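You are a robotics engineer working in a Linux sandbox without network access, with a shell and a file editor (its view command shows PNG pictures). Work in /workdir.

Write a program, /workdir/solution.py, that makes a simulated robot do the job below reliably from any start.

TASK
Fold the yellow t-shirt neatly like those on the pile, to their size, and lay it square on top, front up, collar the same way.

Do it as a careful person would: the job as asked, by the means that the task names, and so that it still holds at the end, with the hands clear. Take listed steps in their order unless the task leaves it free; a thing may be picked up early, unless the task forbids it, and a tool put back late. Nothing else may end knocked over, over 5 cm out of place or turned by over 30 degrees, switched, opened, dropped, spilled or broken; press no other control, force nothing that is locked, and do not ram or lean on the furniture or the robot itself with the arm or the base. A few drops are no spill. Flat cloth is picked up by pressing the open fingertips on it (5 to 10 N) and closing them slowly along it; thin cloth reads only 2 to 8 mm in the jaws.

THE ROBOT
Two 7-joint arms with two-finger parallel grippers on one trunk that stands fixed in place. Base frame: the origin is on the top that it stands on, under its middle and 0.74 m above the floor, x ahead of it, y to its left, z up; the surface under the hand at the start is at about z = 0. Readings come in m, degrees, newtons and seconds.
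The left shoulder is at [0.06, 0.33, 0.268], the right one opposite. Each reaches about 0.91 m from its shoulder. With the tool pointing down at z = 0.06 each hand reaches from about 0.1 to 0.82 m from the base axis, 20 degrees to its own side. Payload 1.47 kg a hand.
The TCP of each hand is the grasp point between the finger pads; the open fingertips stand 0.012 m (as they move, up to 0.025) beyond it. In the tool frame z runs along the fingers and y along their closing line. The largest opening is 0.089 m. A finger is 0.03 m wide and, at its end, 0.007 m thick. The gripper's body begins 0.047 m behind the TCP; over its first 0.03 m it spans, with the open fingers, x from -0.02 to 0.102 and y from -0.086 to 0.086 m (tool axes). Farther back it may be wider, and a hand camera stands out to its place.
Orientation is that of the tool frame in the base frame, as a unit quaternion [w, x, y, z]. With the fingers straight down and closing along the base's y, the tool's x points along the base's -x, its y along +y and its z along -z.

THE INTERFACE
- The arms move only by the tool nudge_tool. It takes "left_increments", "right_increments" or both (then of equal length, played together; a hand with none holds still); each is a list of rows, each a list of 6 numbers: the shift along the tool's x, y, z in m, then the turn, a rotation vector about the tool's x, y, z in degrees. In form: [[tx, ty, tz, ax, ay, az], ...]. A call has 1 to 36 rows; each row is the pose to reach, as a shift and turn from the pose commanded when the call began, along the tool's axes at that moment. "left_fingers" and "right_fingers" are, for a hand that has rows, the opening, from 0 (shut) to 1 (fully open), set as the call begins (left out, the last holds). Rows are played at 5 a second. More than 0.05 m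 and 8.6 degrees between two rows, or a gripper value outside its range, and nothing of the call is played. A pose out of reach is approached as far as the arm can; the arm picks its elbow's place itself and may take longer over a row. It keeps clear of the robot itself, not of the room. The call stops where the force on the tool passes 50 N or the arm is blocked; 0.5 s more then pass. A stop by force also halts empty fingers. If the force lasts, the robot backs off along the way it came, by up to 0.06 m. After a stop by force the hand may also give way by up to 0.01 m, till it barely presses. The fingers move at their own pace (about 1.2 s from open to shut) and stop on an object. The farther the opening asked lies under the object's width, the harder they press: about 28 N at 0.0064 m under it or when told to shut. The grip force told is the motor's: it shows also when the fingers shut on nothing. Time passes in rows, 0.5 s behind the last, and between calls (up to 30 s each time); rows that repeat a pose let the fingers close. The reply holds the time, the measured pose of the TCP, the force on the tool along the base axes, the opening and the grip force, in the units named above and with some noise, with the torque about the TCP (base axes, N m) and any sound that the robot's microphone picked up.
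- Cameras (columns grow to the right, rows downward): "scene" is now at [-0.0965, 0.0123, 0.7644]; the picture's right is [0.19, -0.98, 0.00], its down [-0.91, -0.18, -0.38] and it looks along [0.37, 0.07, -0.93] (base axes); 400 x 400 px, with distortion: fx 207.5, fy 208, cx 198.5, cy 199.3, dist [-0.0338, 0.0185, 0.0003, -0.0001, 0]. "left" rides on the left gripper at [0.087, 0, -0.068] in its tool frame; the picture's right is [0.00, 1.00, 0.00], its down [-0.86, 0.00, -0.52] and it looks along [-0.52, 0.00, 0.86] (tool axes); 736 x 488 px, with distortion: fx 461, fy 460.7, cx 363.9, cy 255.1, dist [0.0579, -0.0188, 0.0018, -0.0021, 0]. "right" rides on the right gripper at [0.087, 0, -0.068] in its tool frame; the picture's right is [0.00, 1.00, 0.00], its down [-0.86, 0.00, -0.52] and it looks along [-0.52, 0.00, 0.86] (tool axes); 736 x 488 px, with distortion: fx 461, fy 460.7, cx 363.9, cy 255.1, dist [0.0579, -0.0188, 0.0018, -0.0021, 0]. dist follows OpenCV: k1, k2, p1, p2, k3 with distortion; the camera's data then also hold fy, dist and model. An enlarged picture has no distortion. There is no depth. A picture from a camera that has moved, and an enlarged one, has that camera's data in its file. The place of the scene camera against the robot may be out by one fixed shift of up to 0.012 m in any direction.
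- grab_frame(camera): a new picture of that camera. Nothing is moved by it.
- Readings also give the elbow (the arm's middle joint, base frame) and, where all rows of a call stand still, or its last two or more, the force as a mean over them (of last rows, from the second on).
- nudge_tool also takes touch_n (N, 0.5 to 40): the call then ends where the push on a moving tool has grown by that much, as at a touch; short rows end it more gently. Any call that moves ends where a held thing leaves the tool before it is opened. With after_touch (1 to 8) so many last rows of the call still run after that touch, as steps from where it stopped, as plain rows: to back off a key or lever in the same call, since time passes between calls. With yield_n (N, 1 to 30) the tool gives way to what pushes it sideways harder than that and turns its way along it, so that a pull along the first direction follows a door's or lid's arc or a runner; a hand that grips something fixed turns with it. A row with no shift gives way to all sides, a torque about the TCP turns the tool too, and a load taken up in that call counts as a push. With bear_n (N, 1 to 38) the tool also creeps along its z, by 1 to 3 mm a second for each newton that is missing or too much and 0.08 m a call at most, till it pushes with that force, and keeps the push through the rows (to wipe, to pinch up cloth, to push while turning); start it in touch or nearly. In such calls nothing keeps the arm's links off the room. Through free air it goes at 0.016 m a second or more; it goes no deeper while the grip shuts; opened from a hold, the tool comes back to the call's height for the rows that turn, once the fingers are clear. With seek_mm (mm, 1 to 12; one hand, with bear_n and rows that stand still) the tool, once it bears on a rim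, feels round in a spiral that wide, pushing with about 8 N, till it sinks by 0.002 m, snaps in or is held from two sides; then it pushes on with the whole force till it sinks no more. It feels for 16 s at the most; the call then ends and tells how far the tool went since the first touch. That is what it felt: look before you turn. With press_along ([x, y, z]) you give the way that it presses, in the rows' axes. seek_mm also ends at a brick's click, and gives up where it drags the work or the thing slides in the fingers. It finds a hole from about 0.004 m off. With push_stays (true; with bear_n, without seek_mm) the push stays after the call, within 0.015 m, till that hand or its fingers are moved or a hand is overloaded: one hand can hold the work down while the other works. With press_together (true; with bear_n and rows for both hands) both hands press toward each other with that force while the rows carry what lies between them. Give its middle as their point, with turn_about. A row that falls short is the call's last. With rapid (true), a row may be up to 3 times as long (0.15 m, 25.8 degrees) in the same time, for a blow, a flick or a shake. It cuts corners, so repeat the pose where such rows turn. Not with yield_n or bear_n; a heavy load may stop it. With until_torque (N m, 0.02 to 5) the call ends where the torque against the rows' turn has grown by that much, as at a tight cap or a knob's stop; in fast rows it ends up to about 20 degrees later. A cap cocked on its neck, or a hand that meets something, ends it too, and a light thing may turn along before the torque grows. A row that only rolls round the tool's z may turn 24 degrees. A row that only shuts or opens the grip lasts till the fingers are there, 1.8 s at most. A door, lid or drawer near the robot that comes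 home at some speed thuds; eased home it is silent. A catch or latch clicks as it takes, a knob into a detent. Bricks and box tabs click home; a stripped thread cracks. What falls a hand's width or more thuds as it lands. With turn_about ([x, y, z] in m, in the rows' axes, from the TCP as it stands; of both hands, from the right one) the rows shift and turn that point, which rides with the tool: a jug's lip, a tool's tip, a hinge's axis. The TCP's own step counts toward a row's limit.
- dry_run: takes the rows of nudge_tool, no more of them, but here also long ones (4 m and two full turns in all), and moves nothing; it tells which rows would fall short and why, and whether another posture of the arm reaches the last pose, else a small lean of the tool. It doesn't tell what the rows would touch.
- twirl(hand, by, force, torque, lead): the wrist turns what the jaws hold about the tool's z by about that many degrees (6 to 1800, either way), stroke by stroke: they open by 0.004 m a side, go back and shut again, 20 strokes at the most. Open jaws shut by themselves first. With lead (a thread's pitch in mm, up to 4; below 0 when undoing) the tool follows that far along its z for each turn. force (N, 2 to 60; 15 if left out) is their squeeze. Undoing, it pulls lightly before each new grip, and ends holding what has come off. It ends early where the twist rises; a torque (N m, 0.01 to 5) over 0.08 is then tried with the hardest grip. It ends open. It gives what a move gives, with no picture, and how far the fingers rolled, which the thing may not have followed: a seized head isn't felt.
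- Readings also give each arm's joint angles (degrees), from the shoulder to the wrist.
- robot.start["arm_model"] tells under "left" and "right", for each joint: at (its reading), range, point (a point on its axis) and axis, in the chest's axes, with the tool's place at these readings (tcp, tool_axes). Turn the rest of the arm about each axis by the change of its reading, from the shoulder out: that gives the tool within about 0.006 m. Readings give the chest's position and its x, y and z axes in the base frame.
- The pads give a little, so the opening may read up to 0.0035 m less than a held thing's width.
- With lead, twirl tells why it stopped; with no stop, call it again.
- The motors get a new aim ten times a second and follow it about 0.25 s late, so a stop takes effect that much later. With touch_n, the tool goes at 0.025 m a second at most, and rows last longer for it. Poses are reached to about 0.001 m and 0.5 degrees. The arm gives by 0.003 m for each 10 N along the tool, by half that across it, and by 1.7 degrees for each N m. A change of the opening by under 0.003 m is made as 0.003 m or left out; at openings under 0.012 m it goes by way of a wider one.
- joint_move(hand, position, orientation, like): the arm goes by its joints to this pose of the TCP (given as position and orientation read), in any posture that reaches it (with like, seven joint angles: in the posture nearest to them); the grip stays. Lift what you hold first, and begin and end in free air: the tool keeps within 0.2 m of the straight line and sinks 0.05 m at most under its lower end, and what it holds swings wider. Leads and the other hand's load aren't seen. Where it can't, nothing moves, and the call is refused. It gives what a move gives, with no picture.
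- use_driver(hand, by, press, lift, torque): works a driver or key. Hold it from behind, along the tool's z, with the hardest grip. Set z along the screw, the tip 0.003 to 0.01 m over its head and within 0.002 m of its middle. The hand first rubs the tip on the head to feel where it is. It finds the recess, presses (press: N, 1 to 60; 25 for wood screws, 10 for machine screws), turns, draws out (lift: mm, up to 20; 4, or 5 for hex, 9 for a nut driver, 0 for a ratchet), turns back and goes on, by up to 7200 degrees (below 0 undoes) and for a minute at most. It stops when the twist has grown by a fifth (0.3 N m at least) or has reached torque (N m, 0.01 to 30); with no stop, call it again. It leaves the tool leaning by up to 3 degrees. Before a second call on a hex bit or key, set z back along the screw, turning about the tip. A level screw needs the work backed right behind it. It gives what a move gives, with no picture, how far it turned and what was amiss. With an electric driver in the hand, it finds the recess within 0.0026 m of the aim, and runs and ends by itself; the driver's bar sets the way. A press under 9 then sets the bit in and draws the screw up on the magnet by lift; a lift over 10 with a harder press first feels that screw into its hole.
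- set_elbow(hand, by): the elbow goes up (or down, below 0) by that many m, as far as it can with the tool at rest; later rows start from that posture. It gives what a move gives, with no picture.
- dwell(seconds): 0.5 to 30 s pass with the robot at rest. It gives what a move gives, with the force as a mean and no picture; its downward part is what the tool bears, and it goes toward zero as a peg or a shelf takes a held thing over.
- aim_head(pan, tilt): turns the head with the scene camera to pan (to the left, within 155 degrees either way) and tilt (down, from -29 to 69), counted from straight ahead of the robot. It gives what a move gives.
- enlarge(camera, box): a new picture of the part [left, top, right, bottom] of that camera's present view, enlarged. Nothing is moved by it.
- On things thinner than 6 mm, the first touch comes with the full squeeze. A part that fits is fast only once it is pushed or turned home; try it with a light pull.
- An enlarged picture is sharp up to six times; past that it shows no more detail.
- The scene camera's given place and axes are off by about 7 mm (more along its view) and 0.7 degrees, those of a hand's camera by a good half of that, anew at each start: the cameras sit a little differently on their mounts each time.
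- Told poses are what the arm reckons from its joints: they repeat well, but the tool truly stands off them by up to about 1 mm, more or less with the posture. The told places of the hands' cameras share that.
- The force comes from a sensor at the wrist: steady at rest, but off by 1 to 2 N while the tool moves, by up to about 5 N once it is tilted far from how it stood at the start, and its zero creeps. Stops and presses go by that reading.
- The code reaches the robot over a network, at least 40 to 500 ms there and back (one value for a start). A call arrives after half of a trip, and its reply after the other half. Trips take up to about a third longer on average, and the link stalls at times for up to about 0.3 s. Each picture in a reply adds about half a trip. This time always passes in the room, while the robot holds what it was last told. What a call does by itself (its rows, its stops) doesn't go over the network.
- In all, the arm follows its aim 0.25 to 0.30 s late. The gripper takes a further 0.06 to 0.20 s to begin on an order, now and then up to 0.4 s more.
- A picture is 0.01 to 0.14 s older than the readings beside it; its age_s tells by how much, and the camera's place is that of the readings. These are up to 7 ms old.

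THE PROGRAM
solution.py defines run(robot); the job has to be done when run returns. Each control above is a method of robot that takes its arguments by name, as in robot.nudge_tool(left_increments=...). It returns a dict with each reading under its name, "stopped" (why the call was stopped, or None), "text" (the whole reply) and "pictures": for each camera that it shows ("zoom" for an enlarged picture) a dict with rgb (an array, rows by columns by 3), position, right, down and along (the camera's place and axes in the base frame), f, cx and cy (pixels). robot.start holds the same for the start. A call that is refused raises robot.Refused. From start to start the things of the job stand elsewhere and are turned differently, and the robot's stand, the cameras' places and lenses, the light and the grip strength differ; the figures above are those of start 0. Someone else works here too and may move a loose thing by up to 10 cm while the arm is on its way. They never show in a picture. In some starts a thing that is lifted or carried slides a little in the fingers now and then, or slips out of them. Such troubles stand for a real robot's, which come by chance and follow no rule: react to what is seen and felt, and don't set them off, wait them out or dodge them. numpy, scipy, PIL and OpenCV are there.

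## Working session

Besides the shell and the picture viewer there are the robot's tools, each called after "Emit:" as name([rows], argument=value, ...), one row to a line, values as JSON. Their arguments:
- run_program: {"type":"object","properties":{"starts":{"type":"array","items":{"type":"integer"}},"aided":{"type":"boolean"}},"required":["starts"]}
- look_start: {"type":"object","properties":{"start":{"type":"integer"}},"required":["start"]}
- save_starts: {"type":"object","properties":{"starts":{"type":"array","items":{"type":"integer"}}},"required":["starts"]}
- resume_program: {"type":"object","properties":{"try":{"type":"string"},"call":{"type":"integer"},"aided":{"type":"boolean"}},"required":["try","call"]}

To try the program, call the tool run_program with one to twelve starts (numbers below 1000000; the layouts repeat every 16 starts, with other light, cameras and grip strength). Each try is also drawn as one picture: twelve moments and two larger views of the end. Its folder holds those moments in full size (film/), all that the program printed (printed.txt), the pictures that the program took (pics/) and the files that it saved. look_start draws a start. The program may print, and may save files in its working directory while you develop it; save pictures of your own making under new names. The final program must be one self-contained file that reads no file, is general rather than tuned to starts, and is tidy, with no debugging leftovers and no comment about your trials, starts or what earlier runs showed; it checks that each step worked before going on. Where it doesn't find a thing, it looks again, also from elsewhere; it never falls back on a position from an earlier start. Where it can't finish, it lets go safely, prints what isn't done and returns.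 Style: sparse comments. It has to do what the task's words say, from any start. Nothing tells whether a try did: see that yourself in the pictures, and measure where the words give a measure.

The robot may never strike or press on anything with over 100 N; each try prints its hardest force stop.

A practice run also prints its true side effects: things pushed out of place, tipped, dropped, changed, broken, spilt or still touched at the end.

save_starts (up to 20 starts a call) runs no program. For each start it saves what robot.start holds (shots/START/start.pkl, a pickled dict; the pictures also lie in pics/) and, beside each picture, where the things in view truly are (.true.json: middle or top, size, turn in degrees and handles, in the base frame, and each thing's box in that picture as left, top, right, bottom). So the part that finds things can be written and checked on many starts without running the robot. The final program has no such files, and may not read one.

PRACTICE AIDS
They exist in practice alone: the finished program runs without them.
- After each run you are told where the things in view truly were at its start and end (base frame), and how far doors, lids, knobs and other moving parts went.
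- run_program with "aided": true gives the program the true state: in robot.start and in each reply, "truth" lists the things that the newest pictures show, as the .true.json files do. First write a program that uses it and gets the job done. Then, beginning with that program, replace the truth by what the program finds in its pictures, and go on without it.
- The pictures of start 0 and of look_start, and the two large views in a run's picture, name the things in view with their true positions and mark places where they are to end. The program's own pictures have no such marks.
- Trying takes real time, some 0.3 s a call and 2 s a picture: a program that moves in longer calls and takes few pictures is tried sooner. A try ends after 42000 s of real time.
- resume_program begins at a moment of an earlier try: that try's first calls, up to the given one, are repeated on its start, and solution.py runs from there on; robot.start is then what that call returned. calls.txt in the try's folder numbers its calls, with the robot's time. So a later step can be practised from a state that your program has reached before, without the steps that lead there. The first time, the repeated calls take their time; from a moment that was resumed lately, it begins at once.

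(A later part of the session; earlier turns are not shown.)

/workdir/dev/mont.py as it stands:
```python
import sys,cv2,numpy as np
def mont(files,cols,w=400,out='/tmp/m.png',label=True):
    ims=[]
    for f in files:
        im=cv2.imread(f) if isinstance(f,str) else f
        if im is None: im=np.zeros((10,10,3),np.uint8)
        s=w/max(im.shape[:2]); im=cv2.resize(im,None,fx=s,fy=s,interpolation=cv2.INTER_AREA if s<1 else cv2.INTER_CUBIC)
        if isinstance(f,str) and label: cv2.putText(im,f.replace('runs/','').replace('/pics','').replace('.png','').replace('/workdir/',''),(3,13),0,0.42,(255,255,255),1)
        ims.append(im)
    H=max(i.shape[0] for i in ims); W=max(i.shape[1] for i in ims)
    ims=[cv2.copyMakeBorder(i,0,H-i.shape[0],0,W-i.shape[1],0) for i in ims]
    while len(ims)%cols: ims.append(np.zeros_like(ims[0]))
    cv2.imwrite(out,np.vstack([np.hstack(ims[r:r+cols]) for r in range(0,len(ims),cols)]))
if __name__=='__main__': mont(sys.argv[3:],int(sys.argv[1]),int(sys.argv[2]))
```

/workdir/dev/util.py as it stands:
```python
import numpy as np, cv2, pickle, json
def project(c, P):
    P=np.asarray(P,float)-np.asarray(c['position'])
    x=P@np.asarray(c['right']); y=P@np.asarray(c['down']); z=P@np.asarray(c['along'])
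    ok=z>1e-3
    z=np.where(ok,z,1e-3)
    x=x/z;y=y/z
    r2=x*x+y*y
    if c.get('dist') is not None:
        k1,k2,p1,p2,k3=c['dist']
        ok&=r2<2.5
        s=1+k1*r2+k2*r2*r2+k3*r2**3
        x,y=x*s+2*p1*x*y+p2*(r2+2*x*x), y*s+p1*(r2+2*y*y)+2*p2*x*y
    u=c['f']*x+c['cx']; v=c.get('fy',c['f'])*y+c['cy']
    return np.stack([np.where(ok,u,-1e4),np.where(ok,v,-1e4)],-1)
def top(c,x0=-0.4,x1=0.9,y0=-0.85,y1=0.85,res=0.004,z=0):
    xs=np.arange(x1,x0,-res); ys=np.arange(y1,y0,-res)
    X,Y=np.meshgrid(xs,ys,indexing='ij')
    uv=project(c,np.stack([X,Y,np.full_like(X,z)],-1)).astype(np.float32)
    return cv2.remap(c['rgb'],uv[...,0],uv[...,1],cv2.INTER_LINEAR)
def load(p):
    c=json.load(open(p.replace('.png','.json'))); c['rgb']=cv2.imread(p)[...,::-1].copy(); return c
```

View /tmp/m.png

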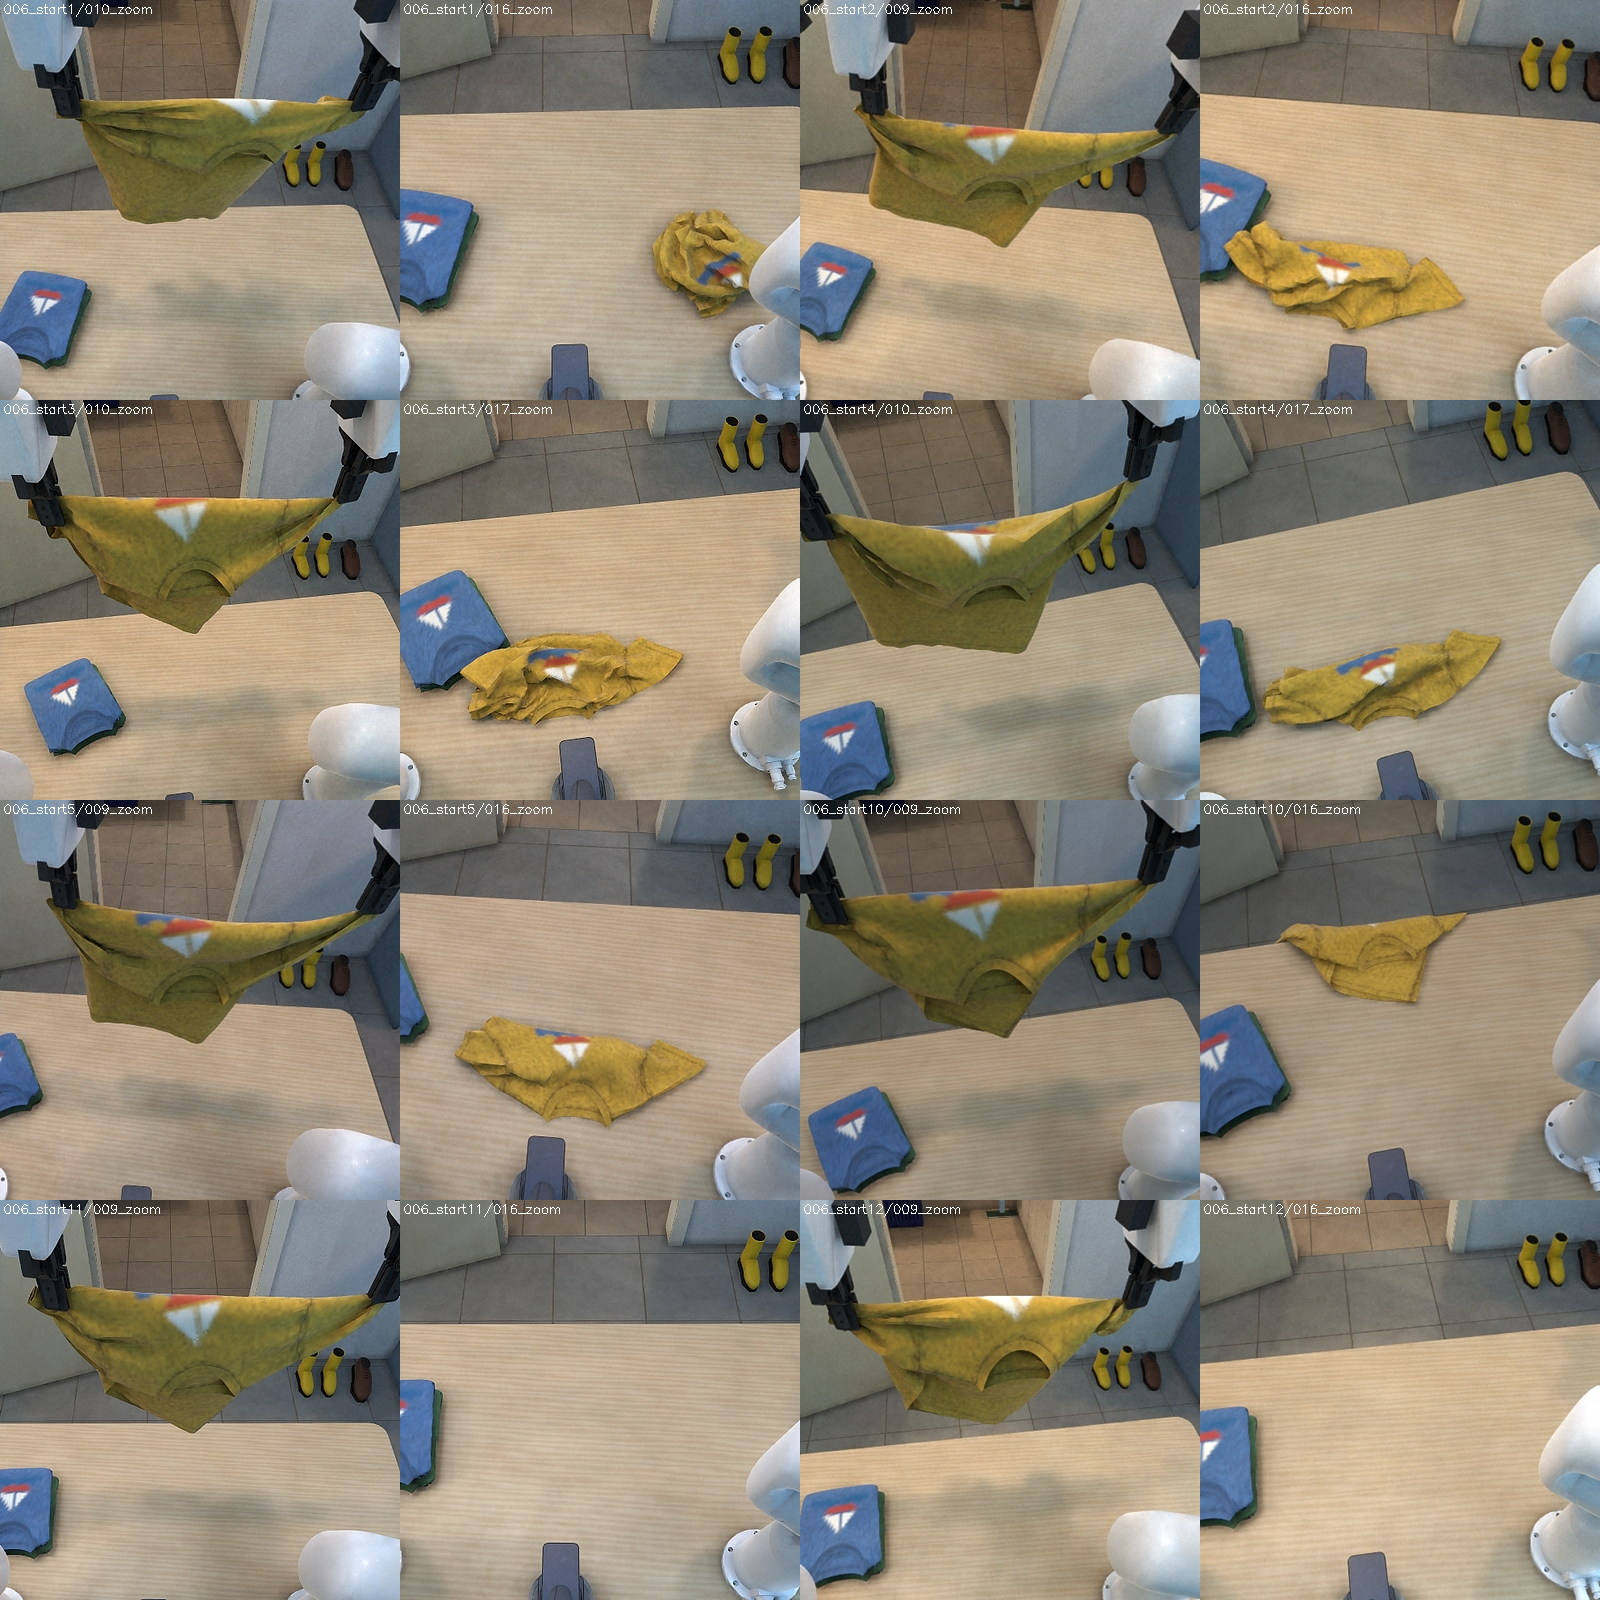

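```bash
cd /workdir/dev; cat ../runs/006_start2/calls.txt | tr '\n' ';'; cat > t1.py <<'E'
from util import *
from mont import mont
ims=[]
for f,(x0,y0) in (('../runs/006_start10/pics/016_zoom.png',(0.5,-0.07)),('../runs/006_start5/pics/016_zoom.png',(0.22,-0.05)),('../runs/003_start1/pics/002_zoom.png',(0.286,0.284))):
    c=load(f); t=top(c,x0-.175,x0+.175,y0-.275,y0+.275,0.0007,0.042 if '003' in f else 0.005)[...,::-1].copy()
    for k in np.arange(0,0.55,0.05):
        cv2.line(t,(int(k/.0007),0),(int(k/.0007),8),(0,0,0),1); cv2.line(t,(0,int(k/.0007)),(8,int(k/.0007)),(0,0,0),1)
    ims.append(t)
c=load('../runs/006_start2/pics/010_zoom.png')
ys=np.arange(0.2,-0.35,-0.0007); zs=np.arange(0.5,0.15,-0.0007); Z,Y=np.meshgrid(zs,ys,indexing='ij')
uv=project(c,np.stack([np.full_like(Y,0.345),Y,Z],-1)).astype(np.float32)
ims.append(cv2.remap(c['rgb'],uv[...,0],uv[...,1],cv2.INTER_CUBIC)[...,::-1].copy())
mont(ims,2,786)
E
python3 t1.py
```

```text
1 4.8 s joint_move;2 9.5 s joint_move;3 11.8 s nudge_tool;4 13.2 s nudge_tool;5 18.8 s nudge_tool;6 21.8 s nudge_tool;7 21.8 s enlarge;8 23.6 s nudge_tool;9 23.7 s enlarge;10 25.7 s nudge_tool;11 31.1 s nudge_tool;12 31.1 s enlarge;Traceback (most recent call last):
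  File "/workdir/dev/t1.py", line 9, in <module>
    c=load('../runs/006_start2/pics/010_zoom.png')
  File "/workdir/dev/util.py", line 22, in load
    c=json.load(open(p.replace('.png','.json'))); c['rgb']=cv2.imread(p)[...,::-1].copy(); return c
                ~~~~^^^^^^^^^^^^^^^^^^^^^^^^^^^
FileNotFoundError: [Errno 2] No such file or directory: '../runs/006_start2/pics/010_zoom.json'
```

View /tmp/m.png

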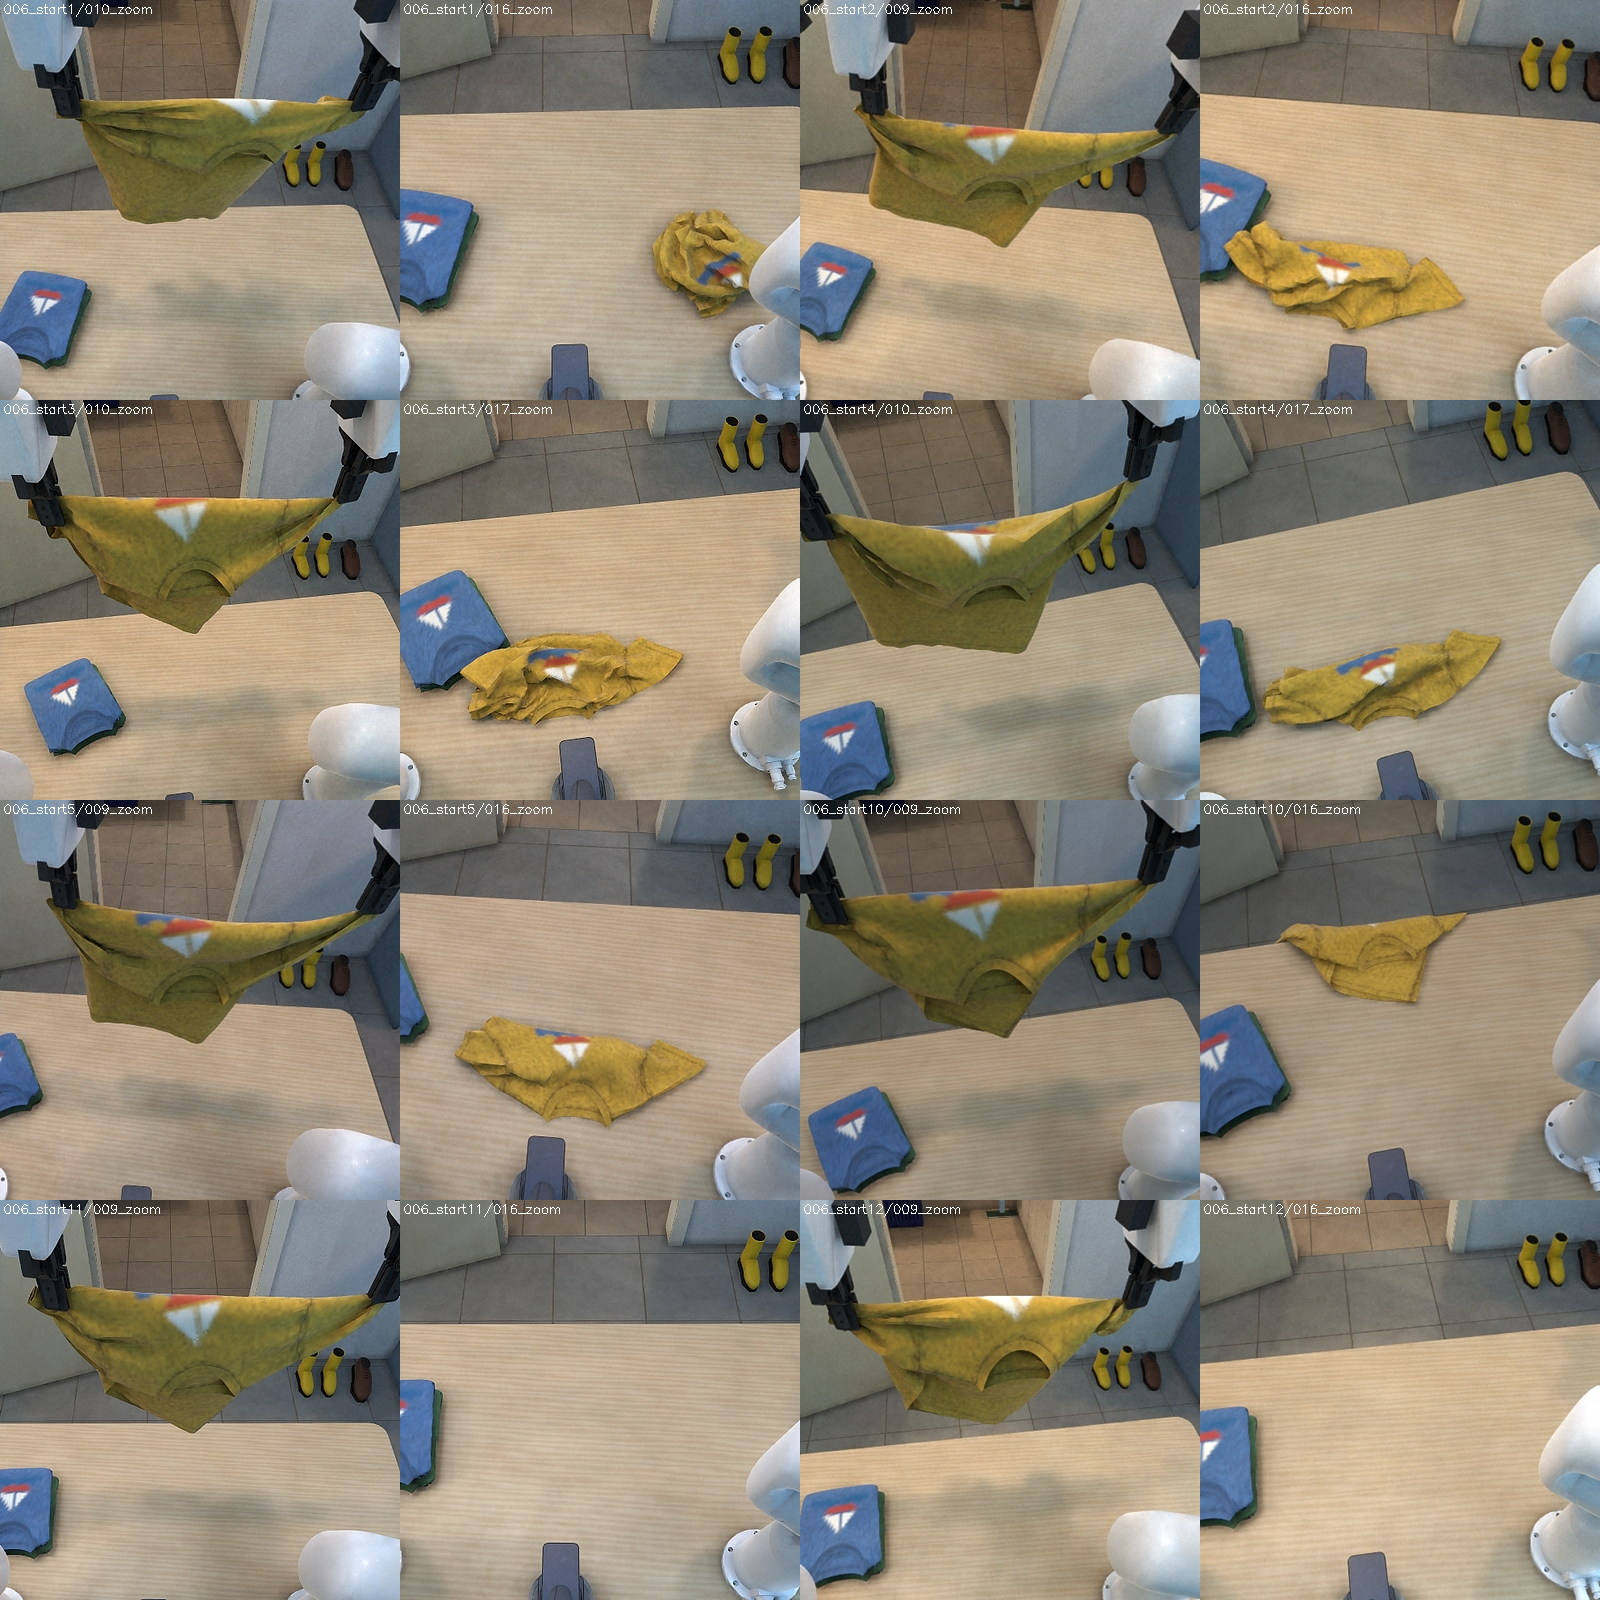

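Emit:
save_starts(starts=[16,17,18,19,20,21,22,23,24,25,26,27,28,29,30,31,38,39,45,47])

```text
shots/16: start.pkl, pics/000_scene.true.json, pics/000_right.true.json, pics/000_left.true.json
shots/17: start.pkl, pics/000_scene.true.json, pics/000_right.true.json, pics/000_left.true.json
shots/18: start.pkl, pics/000_scene.true.json, pics/000_right.true.json, pics/000_left.true.json
shots/19: start.pkl, pics/000_scene.true.json, pics/000_right.true.json, pics/000_left.true.json
shots/20: start.pkl, pics/000_scene.true.json, pics/000_right.true.json, pics/000_left.true.json
shots/21: start.pkl, pics/000_scene.true.json, pics/000_right.true.json, pics/000_left.true.json
shots/22: start.pkl, pics/000_scene.true.json, pics/000_right.true.json, pics/000_left.true.json
shots/23: start.pkl, pics/000_scene.true.json, pics/000_right.true.json, pics/000_left.true.json
shots/24: start.pkl, pics/000_scene.true.json, pics/000_right.true.json, pics/000_left.true.json
shots/25: start.pkl, pics/000_scene.true.json, pics/000_right.true.json, pics/000_left.true.json
shots/26: start.pkl, pics/000_scene.true.json, pics/000_right.true.json, pics/000_left.true.json
shots/27: start.pkl, pics/000_scene.true.json, pics/000_right.true.json, pics/000_left.true.json
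shots/28: start.pkl, pics/000_scene.true.json, pics/000_right.true.json, pics/000_left.true.json
shots/29: start.pkl, pics/000_scene.true.json, pics/000_right.true.json, pics/000_left.true.json
shots/30: start.pkl, pics/000_scene.true.json, pics/000_right.true.json, pics/000_left.true.json
shots/31: start.pkl, pics/000_scene.true.json, pics/000_right.true.json, pics/000_left.true.json
shots/38: start.pkl, pics/000_scene.true.json, pics/000_right.true.json, pics/000_left.true.json
shots/39: start.pkl, pics/000_scene.true.json, pics/000_right.true.json, pics/000_left.true.json
shots/45: start.pkl, pics/000_scene.true.json, pics/000_right.true.json, pics/000_left.true.json
shots/47: start.pkl, pics/000_scene.true.json, pics/000_right.true.json, pics/000_left.true.json
```

```bash
cd /workdir/dev; sed -i 's#006_start2/pics/010_zoom#006_start2/pics/009_zoom#; s/mont(ims,2,786)/mont(ims,2,600)/' t1.py; python3 t1.py; for i in 16 17 22 38 45; do python3 -c "
import json,pickle
t=json.load(open('../shots/$i/pics/000_scene.true.json'))['things']
print($i,t[0]['centre'],t[0]['own_corners'],t[1]['centre'],t[1]['yaw'],t[1]['size'])"; done
```

```text
16 [0.257, 0.192, 0.031] [[0.228, 0.175, 0.008], [0.254, 0.173, 0.001], [0.329, 0.116, 0.001], [0.214, 0.286, 0.002]] [0.219, -0.158, 0.031] -90.0 [0.189, 0.229, 0.021]
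17 [0.288, 0.033, 0.031] [[0.314, 0.054, 0.008], [0.288, 0.052, 0.001], [0.205, 0.096, 0.001], [0.346, -0.053, 0.002]] [0.286, 0.284, 0.031] 76.0 [0.189, 0.229, 0.021]
22 [0.294, -0.147, 0.031] [[0.282, -0.179, 0.008], [0.304, -0.163, 0.001], [0.397, -0.156, 0.001], [0.199, -0.104, 0.002]] [0.412, -0.389, 0.031] -59.0 [0.189, 0.229, 0.021]
38 [0.294, -0.147, 0.031] [[0.282, -0.179, 0.008], [0.304, -0.163, 0.001], [0.397, -0.156, 0.001], [0.199, -0.104, 0.002]] [0.412, -0.389, 0.031] -59.0 [0.189, 0.229, 0.021]
45 [0.208, 0.156, 0.031] [[0.18, 0.137, 0.008], [0.207, 0.137, 0.001], [0.286, 0.086, 0.001], [0.158, 0.246, 0.002]] [0.261, -0.158, 0.031] -90.0 [0.189, 0.229, 0.021]
```

View /tmp/m.png

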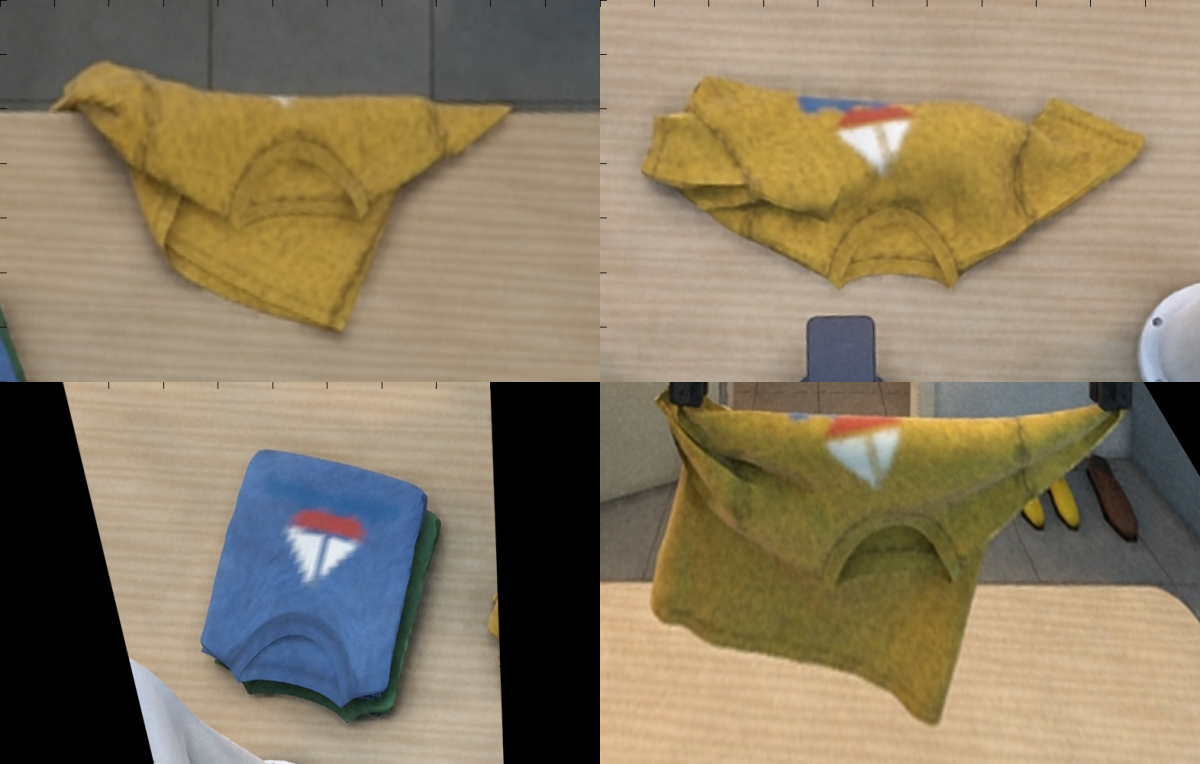

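```bash
cd /workdir/dev; cat > t2.py <<'E'
from util import *
import glob
rows=[]
for i in sorted(int(p.split('/')[-1]) for p in glob.glob('../shots/*')):
    d=pickle.load(open(f'../shots/{i}/start.pkl','rb')); c=d['pictures']['scene']
    T=json.load(open(f'../shots/{i}/pics/000_scene.true.json'))['things']
    def patch(p,r):
        u,v=project(c,p).round().astype(int); return np.median(c['rgb'][v-r:v+r+1,u-r:u+r+1].reshape(-1,3),0)
    tb=np.median([patch([x,y,0],2) for x in (0.2,0.45,0.5) for y in (-0.2,-0.1,0.05,0.15)],0)
    ye=patch(T[0]['centre'],10); bl=patch(T[1]['centre'],14)
    f=lambda a:np.round([np.log(a[0]/a[1]),np.log(a[2]/a[1]),np.log(a[1])],2)
    print(i,tb,f(tb),'yellow',np.round(f(ye)-f(tb),2),'blue',np.round(f(bl)-f(tb),2))
E
python3 t2.py
```

```text
0 [146.  131.  111.5] [ 0.11 -0.16  4.88] yellow [ 0.11 -0.5  -0.13] blue [-0.39  0.54 -0.49]
1 [186.  167.  142.5] [ 0.11 -0.16  5.12] yellow [ 0.07 -0.58 -0.32] blue [-0.45  0.53 -0.44]
2 [209.  174.5 139.5] [ 0.18 -0.22  5.16] yellow [ 0.04 -0.53 -0.3 ] blue [-0.46  0.51 -0.43]
3 [203. 176. 141.] [ 0.14 -0.22  5.17] yellow [ 0.04 -0.52 -0.35] blue [-0.43  0.53 -0.43]
4 [181.5 166.5 138.5] [ 0.09 -0.18  5.11] yellow [ 0.07 -0.57 -0.31] blue [-0.46  0.54 -0.48]
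5 [181.  155.5 133. ] [ 0.15 -0.16  5.05] yellow [ 0.02 -0.46 -0.39] blue [-0.47  0.57 -0.47]
6 [161. 146. 118.] [ 0.1  -0.21  4.98] yellow [ 0.1  -0.49 -0.24] blue [-0.4   0.53 -0.38]
7 [169.5 149.  125. ] [ 0.13 -0.18  5.  ] yellow [ 0.09 -0.5  -0.22] blue [-0.44  0.52 -0.42]
8 [165.  155.5 134.5] [ 0.06 -0.15  5.05] yellow [ 0.12 -0.65 -0.31] blue [-0.46  0.52 -0.42]
9 [174.  150.5 122.5] [ 0.15 -0.21  5.01] yellow [ 0.1  -0.65 -0.35] blue [-0.47  0.55 -0.46]
10 [167.5 147.5 123. ] [ 0.13 -0.18  4.99] yellow [ 0.05 -0.55 -0.38] blue [-0.47  0.59 -0.49]
11 [201.  179.5 152. ] [ 0.11 -0.17  5.19] yellow [ 0.05 -0.52 -0.37] blue [-0.45  0.56 -0.49]
12 [202.  175.5 140.5] [ 0.14 -0.22  5.17] yellow [ 0.07 -0.53 -0.41] blue [-0.46  0.55 -0.52]
13 [170.5 145.5 121. ] [ 0.16 -0.18  4.98] yellow [ 0.07 -0.59 -0.12] blue [-0.46  0.53 -0.53]
14 [192.5 183.5 155.5] [ 0.05 -0.17  5.21] yellow [ 0.08 -0.51 -0.43] blue [-0.47  0.53 -0.43]
15 [151.5 132.  107.5] [ 0.14 -0.21  4.88] yellow [ 0.07 -0.59 -0.11] blue [-0.44  0.52 -0.35]
16 [151.  135.5 114. ] [ 0.11 -0.17  4.91] yellow [ 0.1  -0.56 -0.1 ] blue [-0.43  0.52 -0.52]
17 [239.  222.  188.5] [ 0.07 -0.16  5.4 ] yellow [ 0.04 -0.52 -0.46] blue [-0.46  0.54 -0.49]
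18 [250.  231.5 193.5] [ 0.08 -0.18  5.44] yellow [ 0.05 -0.5  -0.35] blue [-0.43  0.52 -0.41]
19 [155.  160.5 146. ] [-0.03 -0.09  5.08] yellow [ 0.08 -0.57 -0.33] blue [-0.49  0.55 -0.54]
20 [161.  140.5 117. ] [ 0.14 -0.18  4.95] yellow [ 0.03 -0.54 -0.45] blue [-0.48  0.57 -0.48]
21 [200.5 173.  139. ] [ 0.15 -0.22  5.15] yellow [ 0.07 -0.51 -0.32] blue [-0.45  0.56 -0.47]
22 [162.5 140.  109.5] [ 0.15 -0.25  4.94] yellow [ 0.11 -0.47 -0.25] blue [-0.42  0.55 -0.46]
23 [135.5 125.   99.5] [ 0.08 -0.23  4.83] yellow [ 0.15 -0.54 -0.28] blue [-0.41  0.53 -0.47]
24 [173.  153.5 129.5] [ 0.12 -0.17  5.03] yellow [ 0.12 -0.63 -0.34] blue [-0.44  0.52 -0.41]
25 [190. 165. 130.] [ 0.14 -0.24  5.11] yellow [ 0.1  -0.56 -0.36] blue [-0.43  0.56 -0.44]
26 [172. 149. 121.] [ 0.14 -0.21  5.  ] yellow [ 0.09 -0.55 -0.42] blue [-0.47  0.58 -0.5 ]
27 [205.  184.  154.5] [ 0.11 -0.17  5.21] yellow [ 0.05 -0.51 -0.44] blue [-0.45  0.53 -0.41]
28 [169.  147.5 123.5] [ 0.14 -0.18  4.99] yellow [ 0.09 -0.59 -0.25] blue [-0.44  0.54 -0.38]
29 [131.5 118.5 104. ] [ 0.1  -0.13  4.77] yellow [ 0.12 -0.61 -0.08] blue [-0.44  0.54 -0.52]
30 [193.  164.5 138. ] [ 0.16 -0.18  5.1 ] yellow [ 0.05 -0.52 -0.45] blue [-0.48  0.56 -0.5 ]
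31 [158.5 147.5 120.5] [ 0.07 -0.2   4.99] yellow [ 0.11 -0.51 -0.17] blue [-0.42  0.54 -0.37]
38 [139.5 128.5 107. ] [ 0.08 -0.18  4.86] yellow [ 0.16 -0.53 -0.32] blue [-0.43  0.56 -0.52]
39 [159.  142.5 120.5] [ 0.11 -0.17  4.96] yellow [ 0.13 -0.5  -0.34] blue [-0.38  0.5  -0.48]
45 [154.5 145.  122.5] [ 0.06 -0.17  4.98] yellow [ 0.12 -0.59 -0.13] blue [-0.41  0.53 -0.54]
47 [154.5 134.  113.5] [ 0.14 -0.17  4.9 ] yellow [ 0.11 -0.55 -0.17] blue [-0.4   0.54 -0.39]
```

```bash
cd /workdir/dev; cat > t3.py <<'E'
from util import *
from mont import mont
import glob
def chroma(rgb):
    l=np.log(cv2.GaussianBlur(rgb.astype(np.float32),(0,0),0.8)+4)
    return np.stack([l[...,0]-l[...,1],l[...,2]-l[...,1],l[...,1]],-1)
ims=[];out={}
for i in sorted(int(p.split('/')[-1]) for p in glob.glob('../shots/*')):
    d=pickle.load(open(f'../shots/{i}/start.pkl','rb')); c=d['pictures']['scene']
    res=.005; x1,y1=1.0,1.0
    t=top(c,-0.5,x1,-1,y1,res)
    L=chroma(t)
    sub=L[int((x1-.5)/res):int((x1-.12)/res),int((y1-.3)/res):int((y1+.3)/res)].reshape(-1,3)
    ref=np.median(sub,0)
    D=L-ref
    m=(abs(D[...,0])<0.07)&(abs(D[...,1])<0.085)&(abs(D[...,2])<0.4)
    m=cv2.morphologyEx(m.astype(np.uint8),cv2.MORPH_OPEN,np.ones((5,5),np.uint8))
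    n,lab,st,_=cv2.connectedComponentsWithStats(m)
    k=1+np.argmax(st[1:,4]); pts=np.argwhere(lab==k)[:,::-1].astype(np.float32)
    r=cv2.minAreaRect(pts); box=cv2.boxPoints(r)
    P=np.stack([x1-box[:,1]*res,y1-box[:,0]*res],-1); out[i]=P
    print(i,np.round(sorted(np.array(r[1])*res),3),round(r[2]),end=' | ')
    v=t[...,::-1].copy(); v[lab==k]=v[lab==k]//2+np.uint8([0,100,0]); cv2.polylines(v,[box.astype(np.int32)],True,(0,0,255),1); ims.append(v)
pickle.dump(out,open('tables.pkl','wb'))
mont(ims,6,250)
E
python3 t3.py
```

```text
0 [0.818 1.23 ] 90 | 1 [0.81  1.295] 90 | 2 [0.851 1.572] 3 | 3 [0.795 1.21 ] 90 | 4 [0.815 1.225] 90 | 5 [0.816 1.232] 89 | 6 [1.025 1.22 ] 45 | 7 [0.81  1.216] 45 | 8 [0.83 1.24] 0 | 9 [0.82  1.455] 0 | 10 [0.815 1.23 ] 0 | 11 [0.81 1.23] 0 | 12 [0.815 1.22 ] 90 | 13 [0.808 1.215] 89 | 14 [0.81  1.215] 0 | 15 [0.815 1.215] 90 | 16 [0.803 1.216] 89 | 17 [0.825 1.245] 90 | 18 [0.83  1.265] 90 | 19 [0.825 1.235] 90 | 20 [0.8   1.215] 90 | 21 [0.81 1.23] 90 | 22 [0.893 1.226] 45 | 23 [1.039 1.213] 45 | 24 [0.81 1.21] 90 | 25 [0.802 1.237] 89 | 26 [0.8  1.32] 90 | 27 [0.824 1.535] 90 | 28 [0.81 1.09] 90 | 29 [0.82 1.23] 0 | 30 [0.807 1.206] 89 | 31 [0.805 1.21 ] 0 | 38 [0.82  1.244] 44 | 39 [1.039 1.234] 45 | 45 [0.804 1.226] 1 | 47 [0.82 1.21] 90 | 
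```

View /tmp/m.png

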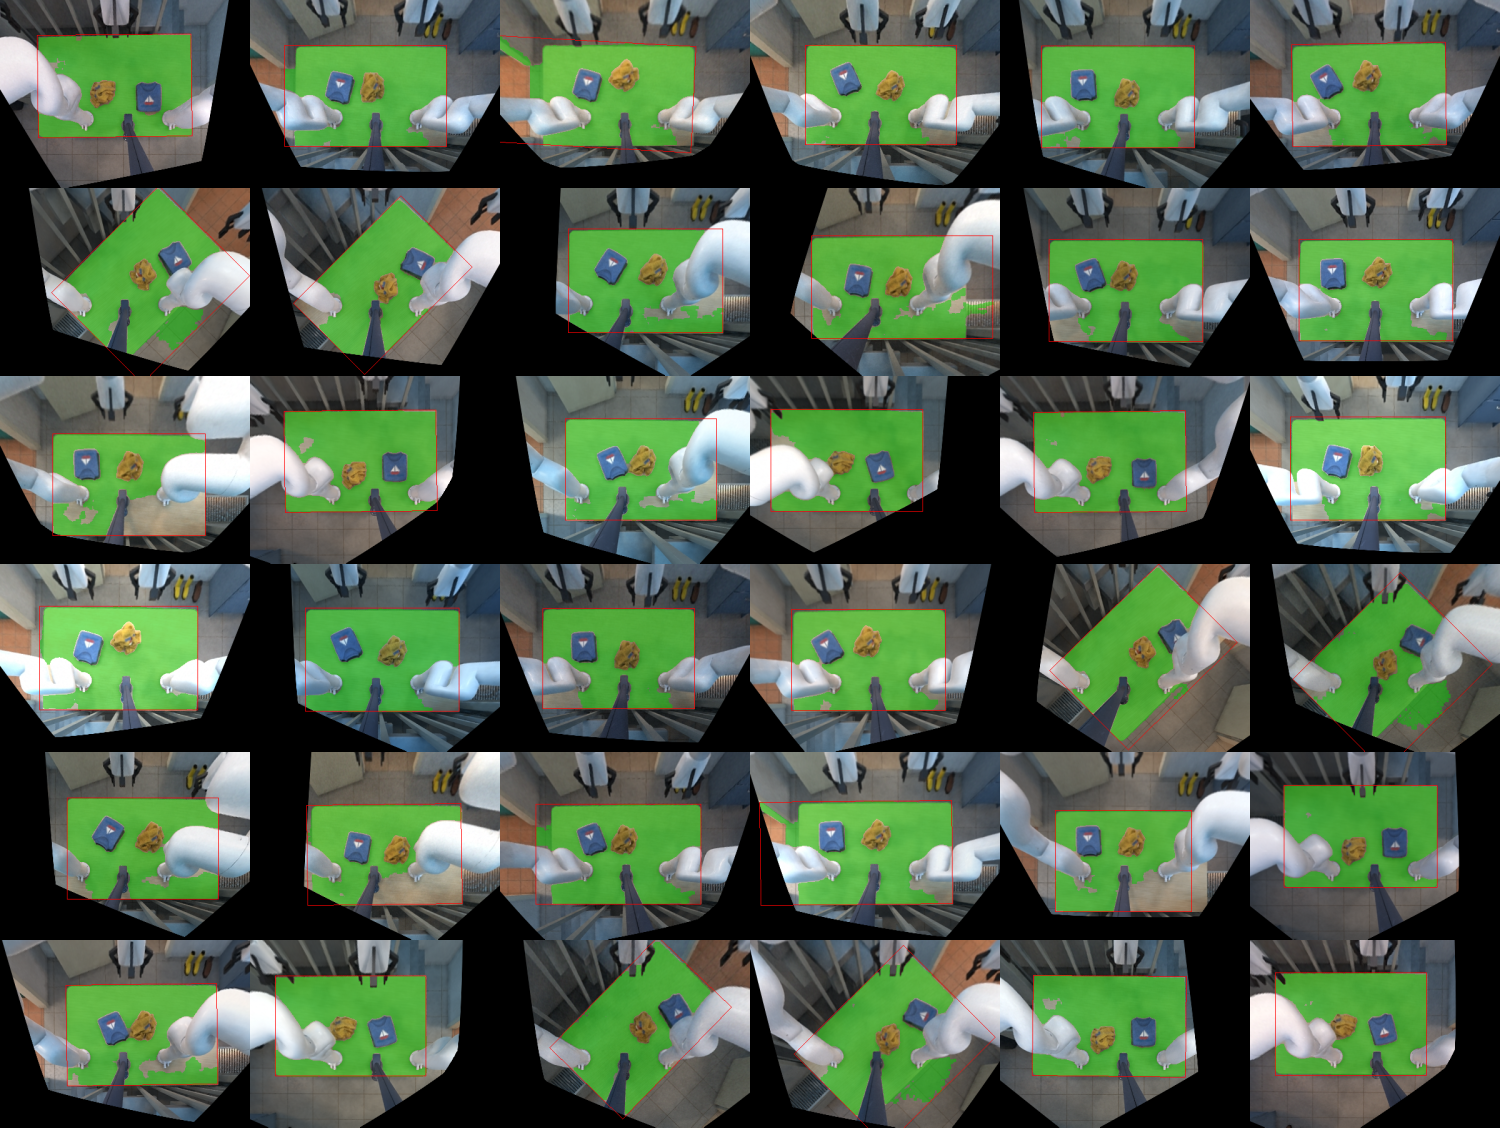

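```bash
cd /workdir/dev; cat > t4.py <<'E'
from util import *
from mont import mont
from scipy import ndimage as ndi
tabs=pickle.load(open('tables.pkl','rb'))
src={0:0,1:17,2:18,3:3,4:4,5:5,6:38,7:7,8:24,9:25,10:10,11:11,12:12,13:13,14:14,15:15}
B=np.array([[.06,.33],[.06,-.33]])
def sd(poly,P):
    c=poly.mean(0); d=[]
    for a,b in zip(poly,np.roll(poly,-1,0)):
        n=np.array([-(b-a)[1],(b-a)[0]]);n/=np.linalg.norm(n)
        if n@(c-a)<0:n=-n
        d.append((P-a)@n)
    return np.min(d,0)
def pseg(P,A,Bq):
    t=np.clip(((P-A)*(Bq-A)).sum(-1)/((Bq-A)**2).sum(-1),0,1); return np.linalg.norm(P-A-t[...,None]*(Bq-A),axis=-1)
def pair(L,R,rmax,rmin=0.19):
    rl=np.linalg.norm(L-B[0],axis=-1); rr=np.linalg.norm(R-B[1],axis=-1)
    cr=lambda a,b:a[...,0]*b[...,1]-a[...,1]*b[...,0]
    cross=(cr(L-B[0],B[1]-B[0])*cr(L-B[0],R-B[0])<0)&(cr(R-B[1],B[0]-B[1])*cr(R-B[1],L-B[1])<0)
    d=np.minimum(pseg(L,B[1],R),pseg(R,B[0],L)); d=np.where(cross,-d,d)
    sep=np.linalg.norm(L-R,axis=-1)
    return np.min([rmax-rl,rmax-rr,rl-rmin,rr-rmin,d-np.minimum(0.15,sep*0.75),np.linalg.norm(L-B[1],axis=-1)-.22,np.linalg.norm(R-B[0],axis=-1)-.22],0)
half=np.array([(0.055,0),(0.135,0.05),(0.235,0.125),(0.185,0.2),(0.15,0.18),(0.15,0.3),(0.15,0.42),(0.07,.42)])
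outl=np.vstack([half,(half*[-1,1])[::-1]])
ims=[]
for n in range(16):
    T=json.load(open(f'../shots/{n}/pics/000_scene.true.json'))['things'][1]
    pc=np.array(T['centre'][:2]); a=np.radians(T['yaw']+90); pd=np.array([np.cos(a),np.sin(a)]); pn=np.array([-pd[1],pd[0]])
    pile=np.array([pc+s*.12*pd+t*.1*pn for s,t in((1,1),(1,-1),(-1,-1),(-1,1))])
    X,Y,A=np.meshgrid(np.arange(.1,.7,.01),np.arange(-.6,.6,.01),np.radians(np.arange(-180,180,5)),indexing='ij')
    C=np.stack([X,Y],-1).reshape(-1,2); A=A.ravel(); c=np.stack([np.cos(A),np.sin(A)],-1); l=np.stack([-c[:,1],c[:,0]],-1)
    P=lambda u,v:C+l*u+c*(0.21-v)
    clear=np.ones(len(C))
    pts=list(outl)+[(0,v) for v in (0,.1,.2,.3,.42)]+[(s*.15,v) for s in(1,-1) for v in (.24,.36,.1)]
    for u,v in pts:
        p=P(u,v); sleeve=abs(u)>.16
        clear=np.minimum(clear,sd(tabs[src[n]],p)-(-0.0 if sleeve else 0.01))
        clear=np.minimum(clear,-sd(pile,p)-(-0.05 if sleeve else 0.0))
        for b,r in((B[0],.075),(B[1],.075),((0.01,0),.075)): clear=np.minimum(clear,np.linalg.norm(p-b,axis=-1)-r)
    k=clear>0; C,A,c,l,clear=C[k],A[k],c[k],l[k],clear[k]
    RM=0.82
    def op(*steps,rm=None):
        rm=rm or [RM]*len(steps)
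        return np.maximum(*[np.min([pair(*(s if o else s[::-1]),r) for s,r in zip(steps,rm)],0) for o in(0,1)])
    laysh=op((P(.11,.42),P(-.11,.42)),(P(.11,.05),P(-.11,.05)),rm=[.85,.84])
    layhem=op((P(.135,0),P(-.135,0)),(P(.135,.41),P(-.135,.41)),rm=[.85,.84])
    side=np.minimum(*[op((P(s*.2,.15),P(s*.135,.405)),(P(-s*.02,.15),P(s*.045,.405))) for s in(1,-1)])
    one=np.min([np.max([np.minimum(RM-np.linalg.norm(P(u,v)-b,axis=-1),np.linalg.norm(P(u,v)-b,axis=-1)-.19) for b in B],0) for u,v in((.2,.15),(-.2,.15),(.135,.405),(-.135,.405))],0)
    hf=op((P(.07,.03),P(-.07,.03)),(P(.07,.41),P(-.07,.41)))
    hf2=op((P(.07,.03),P(-.07,.03)),(P(.07,.21),P(-.07,.21)))
    res=[]
    for name,s in (('sh2',np.min([laysh,side,hf],0)),('hem2',np.min([layhem,side,hf],0)),('sh1',np.min([laysh,one,hf],0))):
        j=np.argmax(np.minimum(s,clear+.02)); res.append(f"{name} m={s[j]:.3f} cl={clear[j]:.3f} at {C[j].round(2)} c={np.degrees(A[j]):.0f}")
        if name=='sh2': jj=j
    print(n,'p=%d'%(T['yaw']+90),' | '.join(res))
    im=np.full((260,400,3),255,np.uint8); f=lambda p:np.int32(np.stack([200-p[...,1]*250,215-p[...,0]*250],-1))
    cv2.polylines(im,[f(tabs[src[n]])],True,(0,0,0)); cv2.fillPoly(im,[f(pile)],(255,120,0)); cv2.fillPoly(im,[f(np.array([P(u,v)[jj] for u,v in outl]))],(0,200,220))
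    for b in B: cv2.circle(im,tuple(map(int,f(b))),16,(0,0,0))
    cv2.putText(im,str(n),(5,20),0,.6,(0,0,0)); ims.append(im)
mont(ims,4,300)
E
python3 t4.py
```

```text
0 p=0 sh2 m=0.035 cl=0.018 at [0.44 0.07] c=-20 | hem2 m=0.035 cl=0.017 at [0.43 0.09] c=-20 | sh1 m=0.035 cl=0.020 at [0.46 0.14] c=35
1 p=166 sh2 m=0.035 cl=0.022 at [ 0.35 -0.08] c=-35 | hem2 m=0.035 cl=0.022 at [ 0.35 -0.08] c=-35 | sh1 m=0.035 cl=0.023 at [ 0.38 -0.05] c=-150
2 p=164 sh2 m=0.035 cl=0.022 at [ 0.33 -0.05] c=-30 | hem2 m=0.035 cl=0.022 at [ 0.33 -0.05] c=-30 | sh1 m=0.035 cl=0.018 at [ 0.38 -0.05] c=-150
3 p=203 sh2 m=0.034 cl=0.011 at [ 0.41 -0.08] c=30 | hem2 m=0.034 cl=0.011 at [ 0.41 -0.08] c=30 | sh1 m=0.035 cl=0.020 at [ 0.27 -0.15] c=125
4 p=183 sh2 m=0.035 cl=0.022 at [ 0.33 -0.05] c=-30 | hem2 m=0.035 cl=0.022 at [ 0.33 -0.05] c=-30 | sh1 m=0.035 cl=0.020 at [ 0.27 -0.15] c=125
5 p=209 sh2 m=0.035 cl=0.023 at [ 0.33 -0.05] c=-30 | hem2 m=0.035 cl=0.023 at [ 0.33 -0.05] c=-30 | sh1 m=0.035 cl=0.020 at [ 0.27 -0.15] c=125
6 p=31 sh2 m=0.035 cl=0.023 at [ 0.33 -0.05] c=-30 | hem2 m=0.035 cl=0.023 at [ 0.33 -0.05] c=-30 | sh1 m=0.035 cl=0.024 at [ 0.38 -0.05] c=-150
7 p=63 sh2 m=0.035 cl=0.023 at [0.33 0.05] c=30 | hem2 m=0.035 cl=0.023 at [0.33 0.05] c=30 | sh1 m=0.035 cl=0.021 at [0.38 0.01] c=150
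8 p=148 sh2 m=-0.018 cl=0.002 at [ 0.39 -0.18] c=-170 | hem2 m=-0.022 cl=0.005 at [ 0.4  -0.18] c=15 | sh1 m=0.035 cl=0.005 at [ 0.25 -0.16] c=-40
9 p=168 sh2 m=-0.027 cl=0.006 at [ 0.34 -0.21] c=90 | hem2 m=-0.027 cl=0.006 at [ 0.34 -0.21] c=90 | sh1 m=0.033 cl=0.014 at [ 0.31 -0.22] c=-65
10 p=199 sh2 m=0.029 cl=0.006 at [ 0.36 -0.11] c=-40 | hem2 m=0.029 cl=0.006 at [ 0.36 -0.11] c=-40 | sh1 m=0.035 cl=0.020 at [ 0.27 -0.15] c=125
11 p=182 sh2 m=0.035 cl=0.023 at [ 0.33 -0.05] c=-30 | hem2 m=0.035 cl=0.023 at [ 0.33 -0.05] c=-30 | sh1 m=0.035 cl=0.020 at [ 0.27 -0.15] c=125
12 p=182 sh2 m=0.023 cl=0.005 at [ 0.29 -0.04] c=120 | hem2 m=0.023 cl=0.005 at [ 0.29 -0.04] c=120 | sh1 m=0.035 cl=0.017 at [ 0.27 -0.15] c=125
13 p=0 sh2 m=0.035 cl=0.017 at [0.44 0.09] c=-20 | hem2 m=0.035 cl=0.017 at [0.43 0.09] c=-20 | sh1 m=0.035 cl=0.020 at [0.29 0.17] c=-125
14 p=203 sh2 m=0.019 cl=0.001 at [ 0.43 -0.13] c=25 | hem2 m=0.019 cl=0.001 at [ 0.43 -0.13] c=25 | sh1 m=0.019 cl=0.001 at [ 0.43 -0.13] c=25
15 p=16 sh2 m=0.003 cl=0.006 at [0.45 0.19] c=145 | hem2 m=-0.008 cl=0.003 at [0.46 0.18] c=150 | sh1 m=0.035 cl=0.019 at [0.49 0.23] c=-5
```

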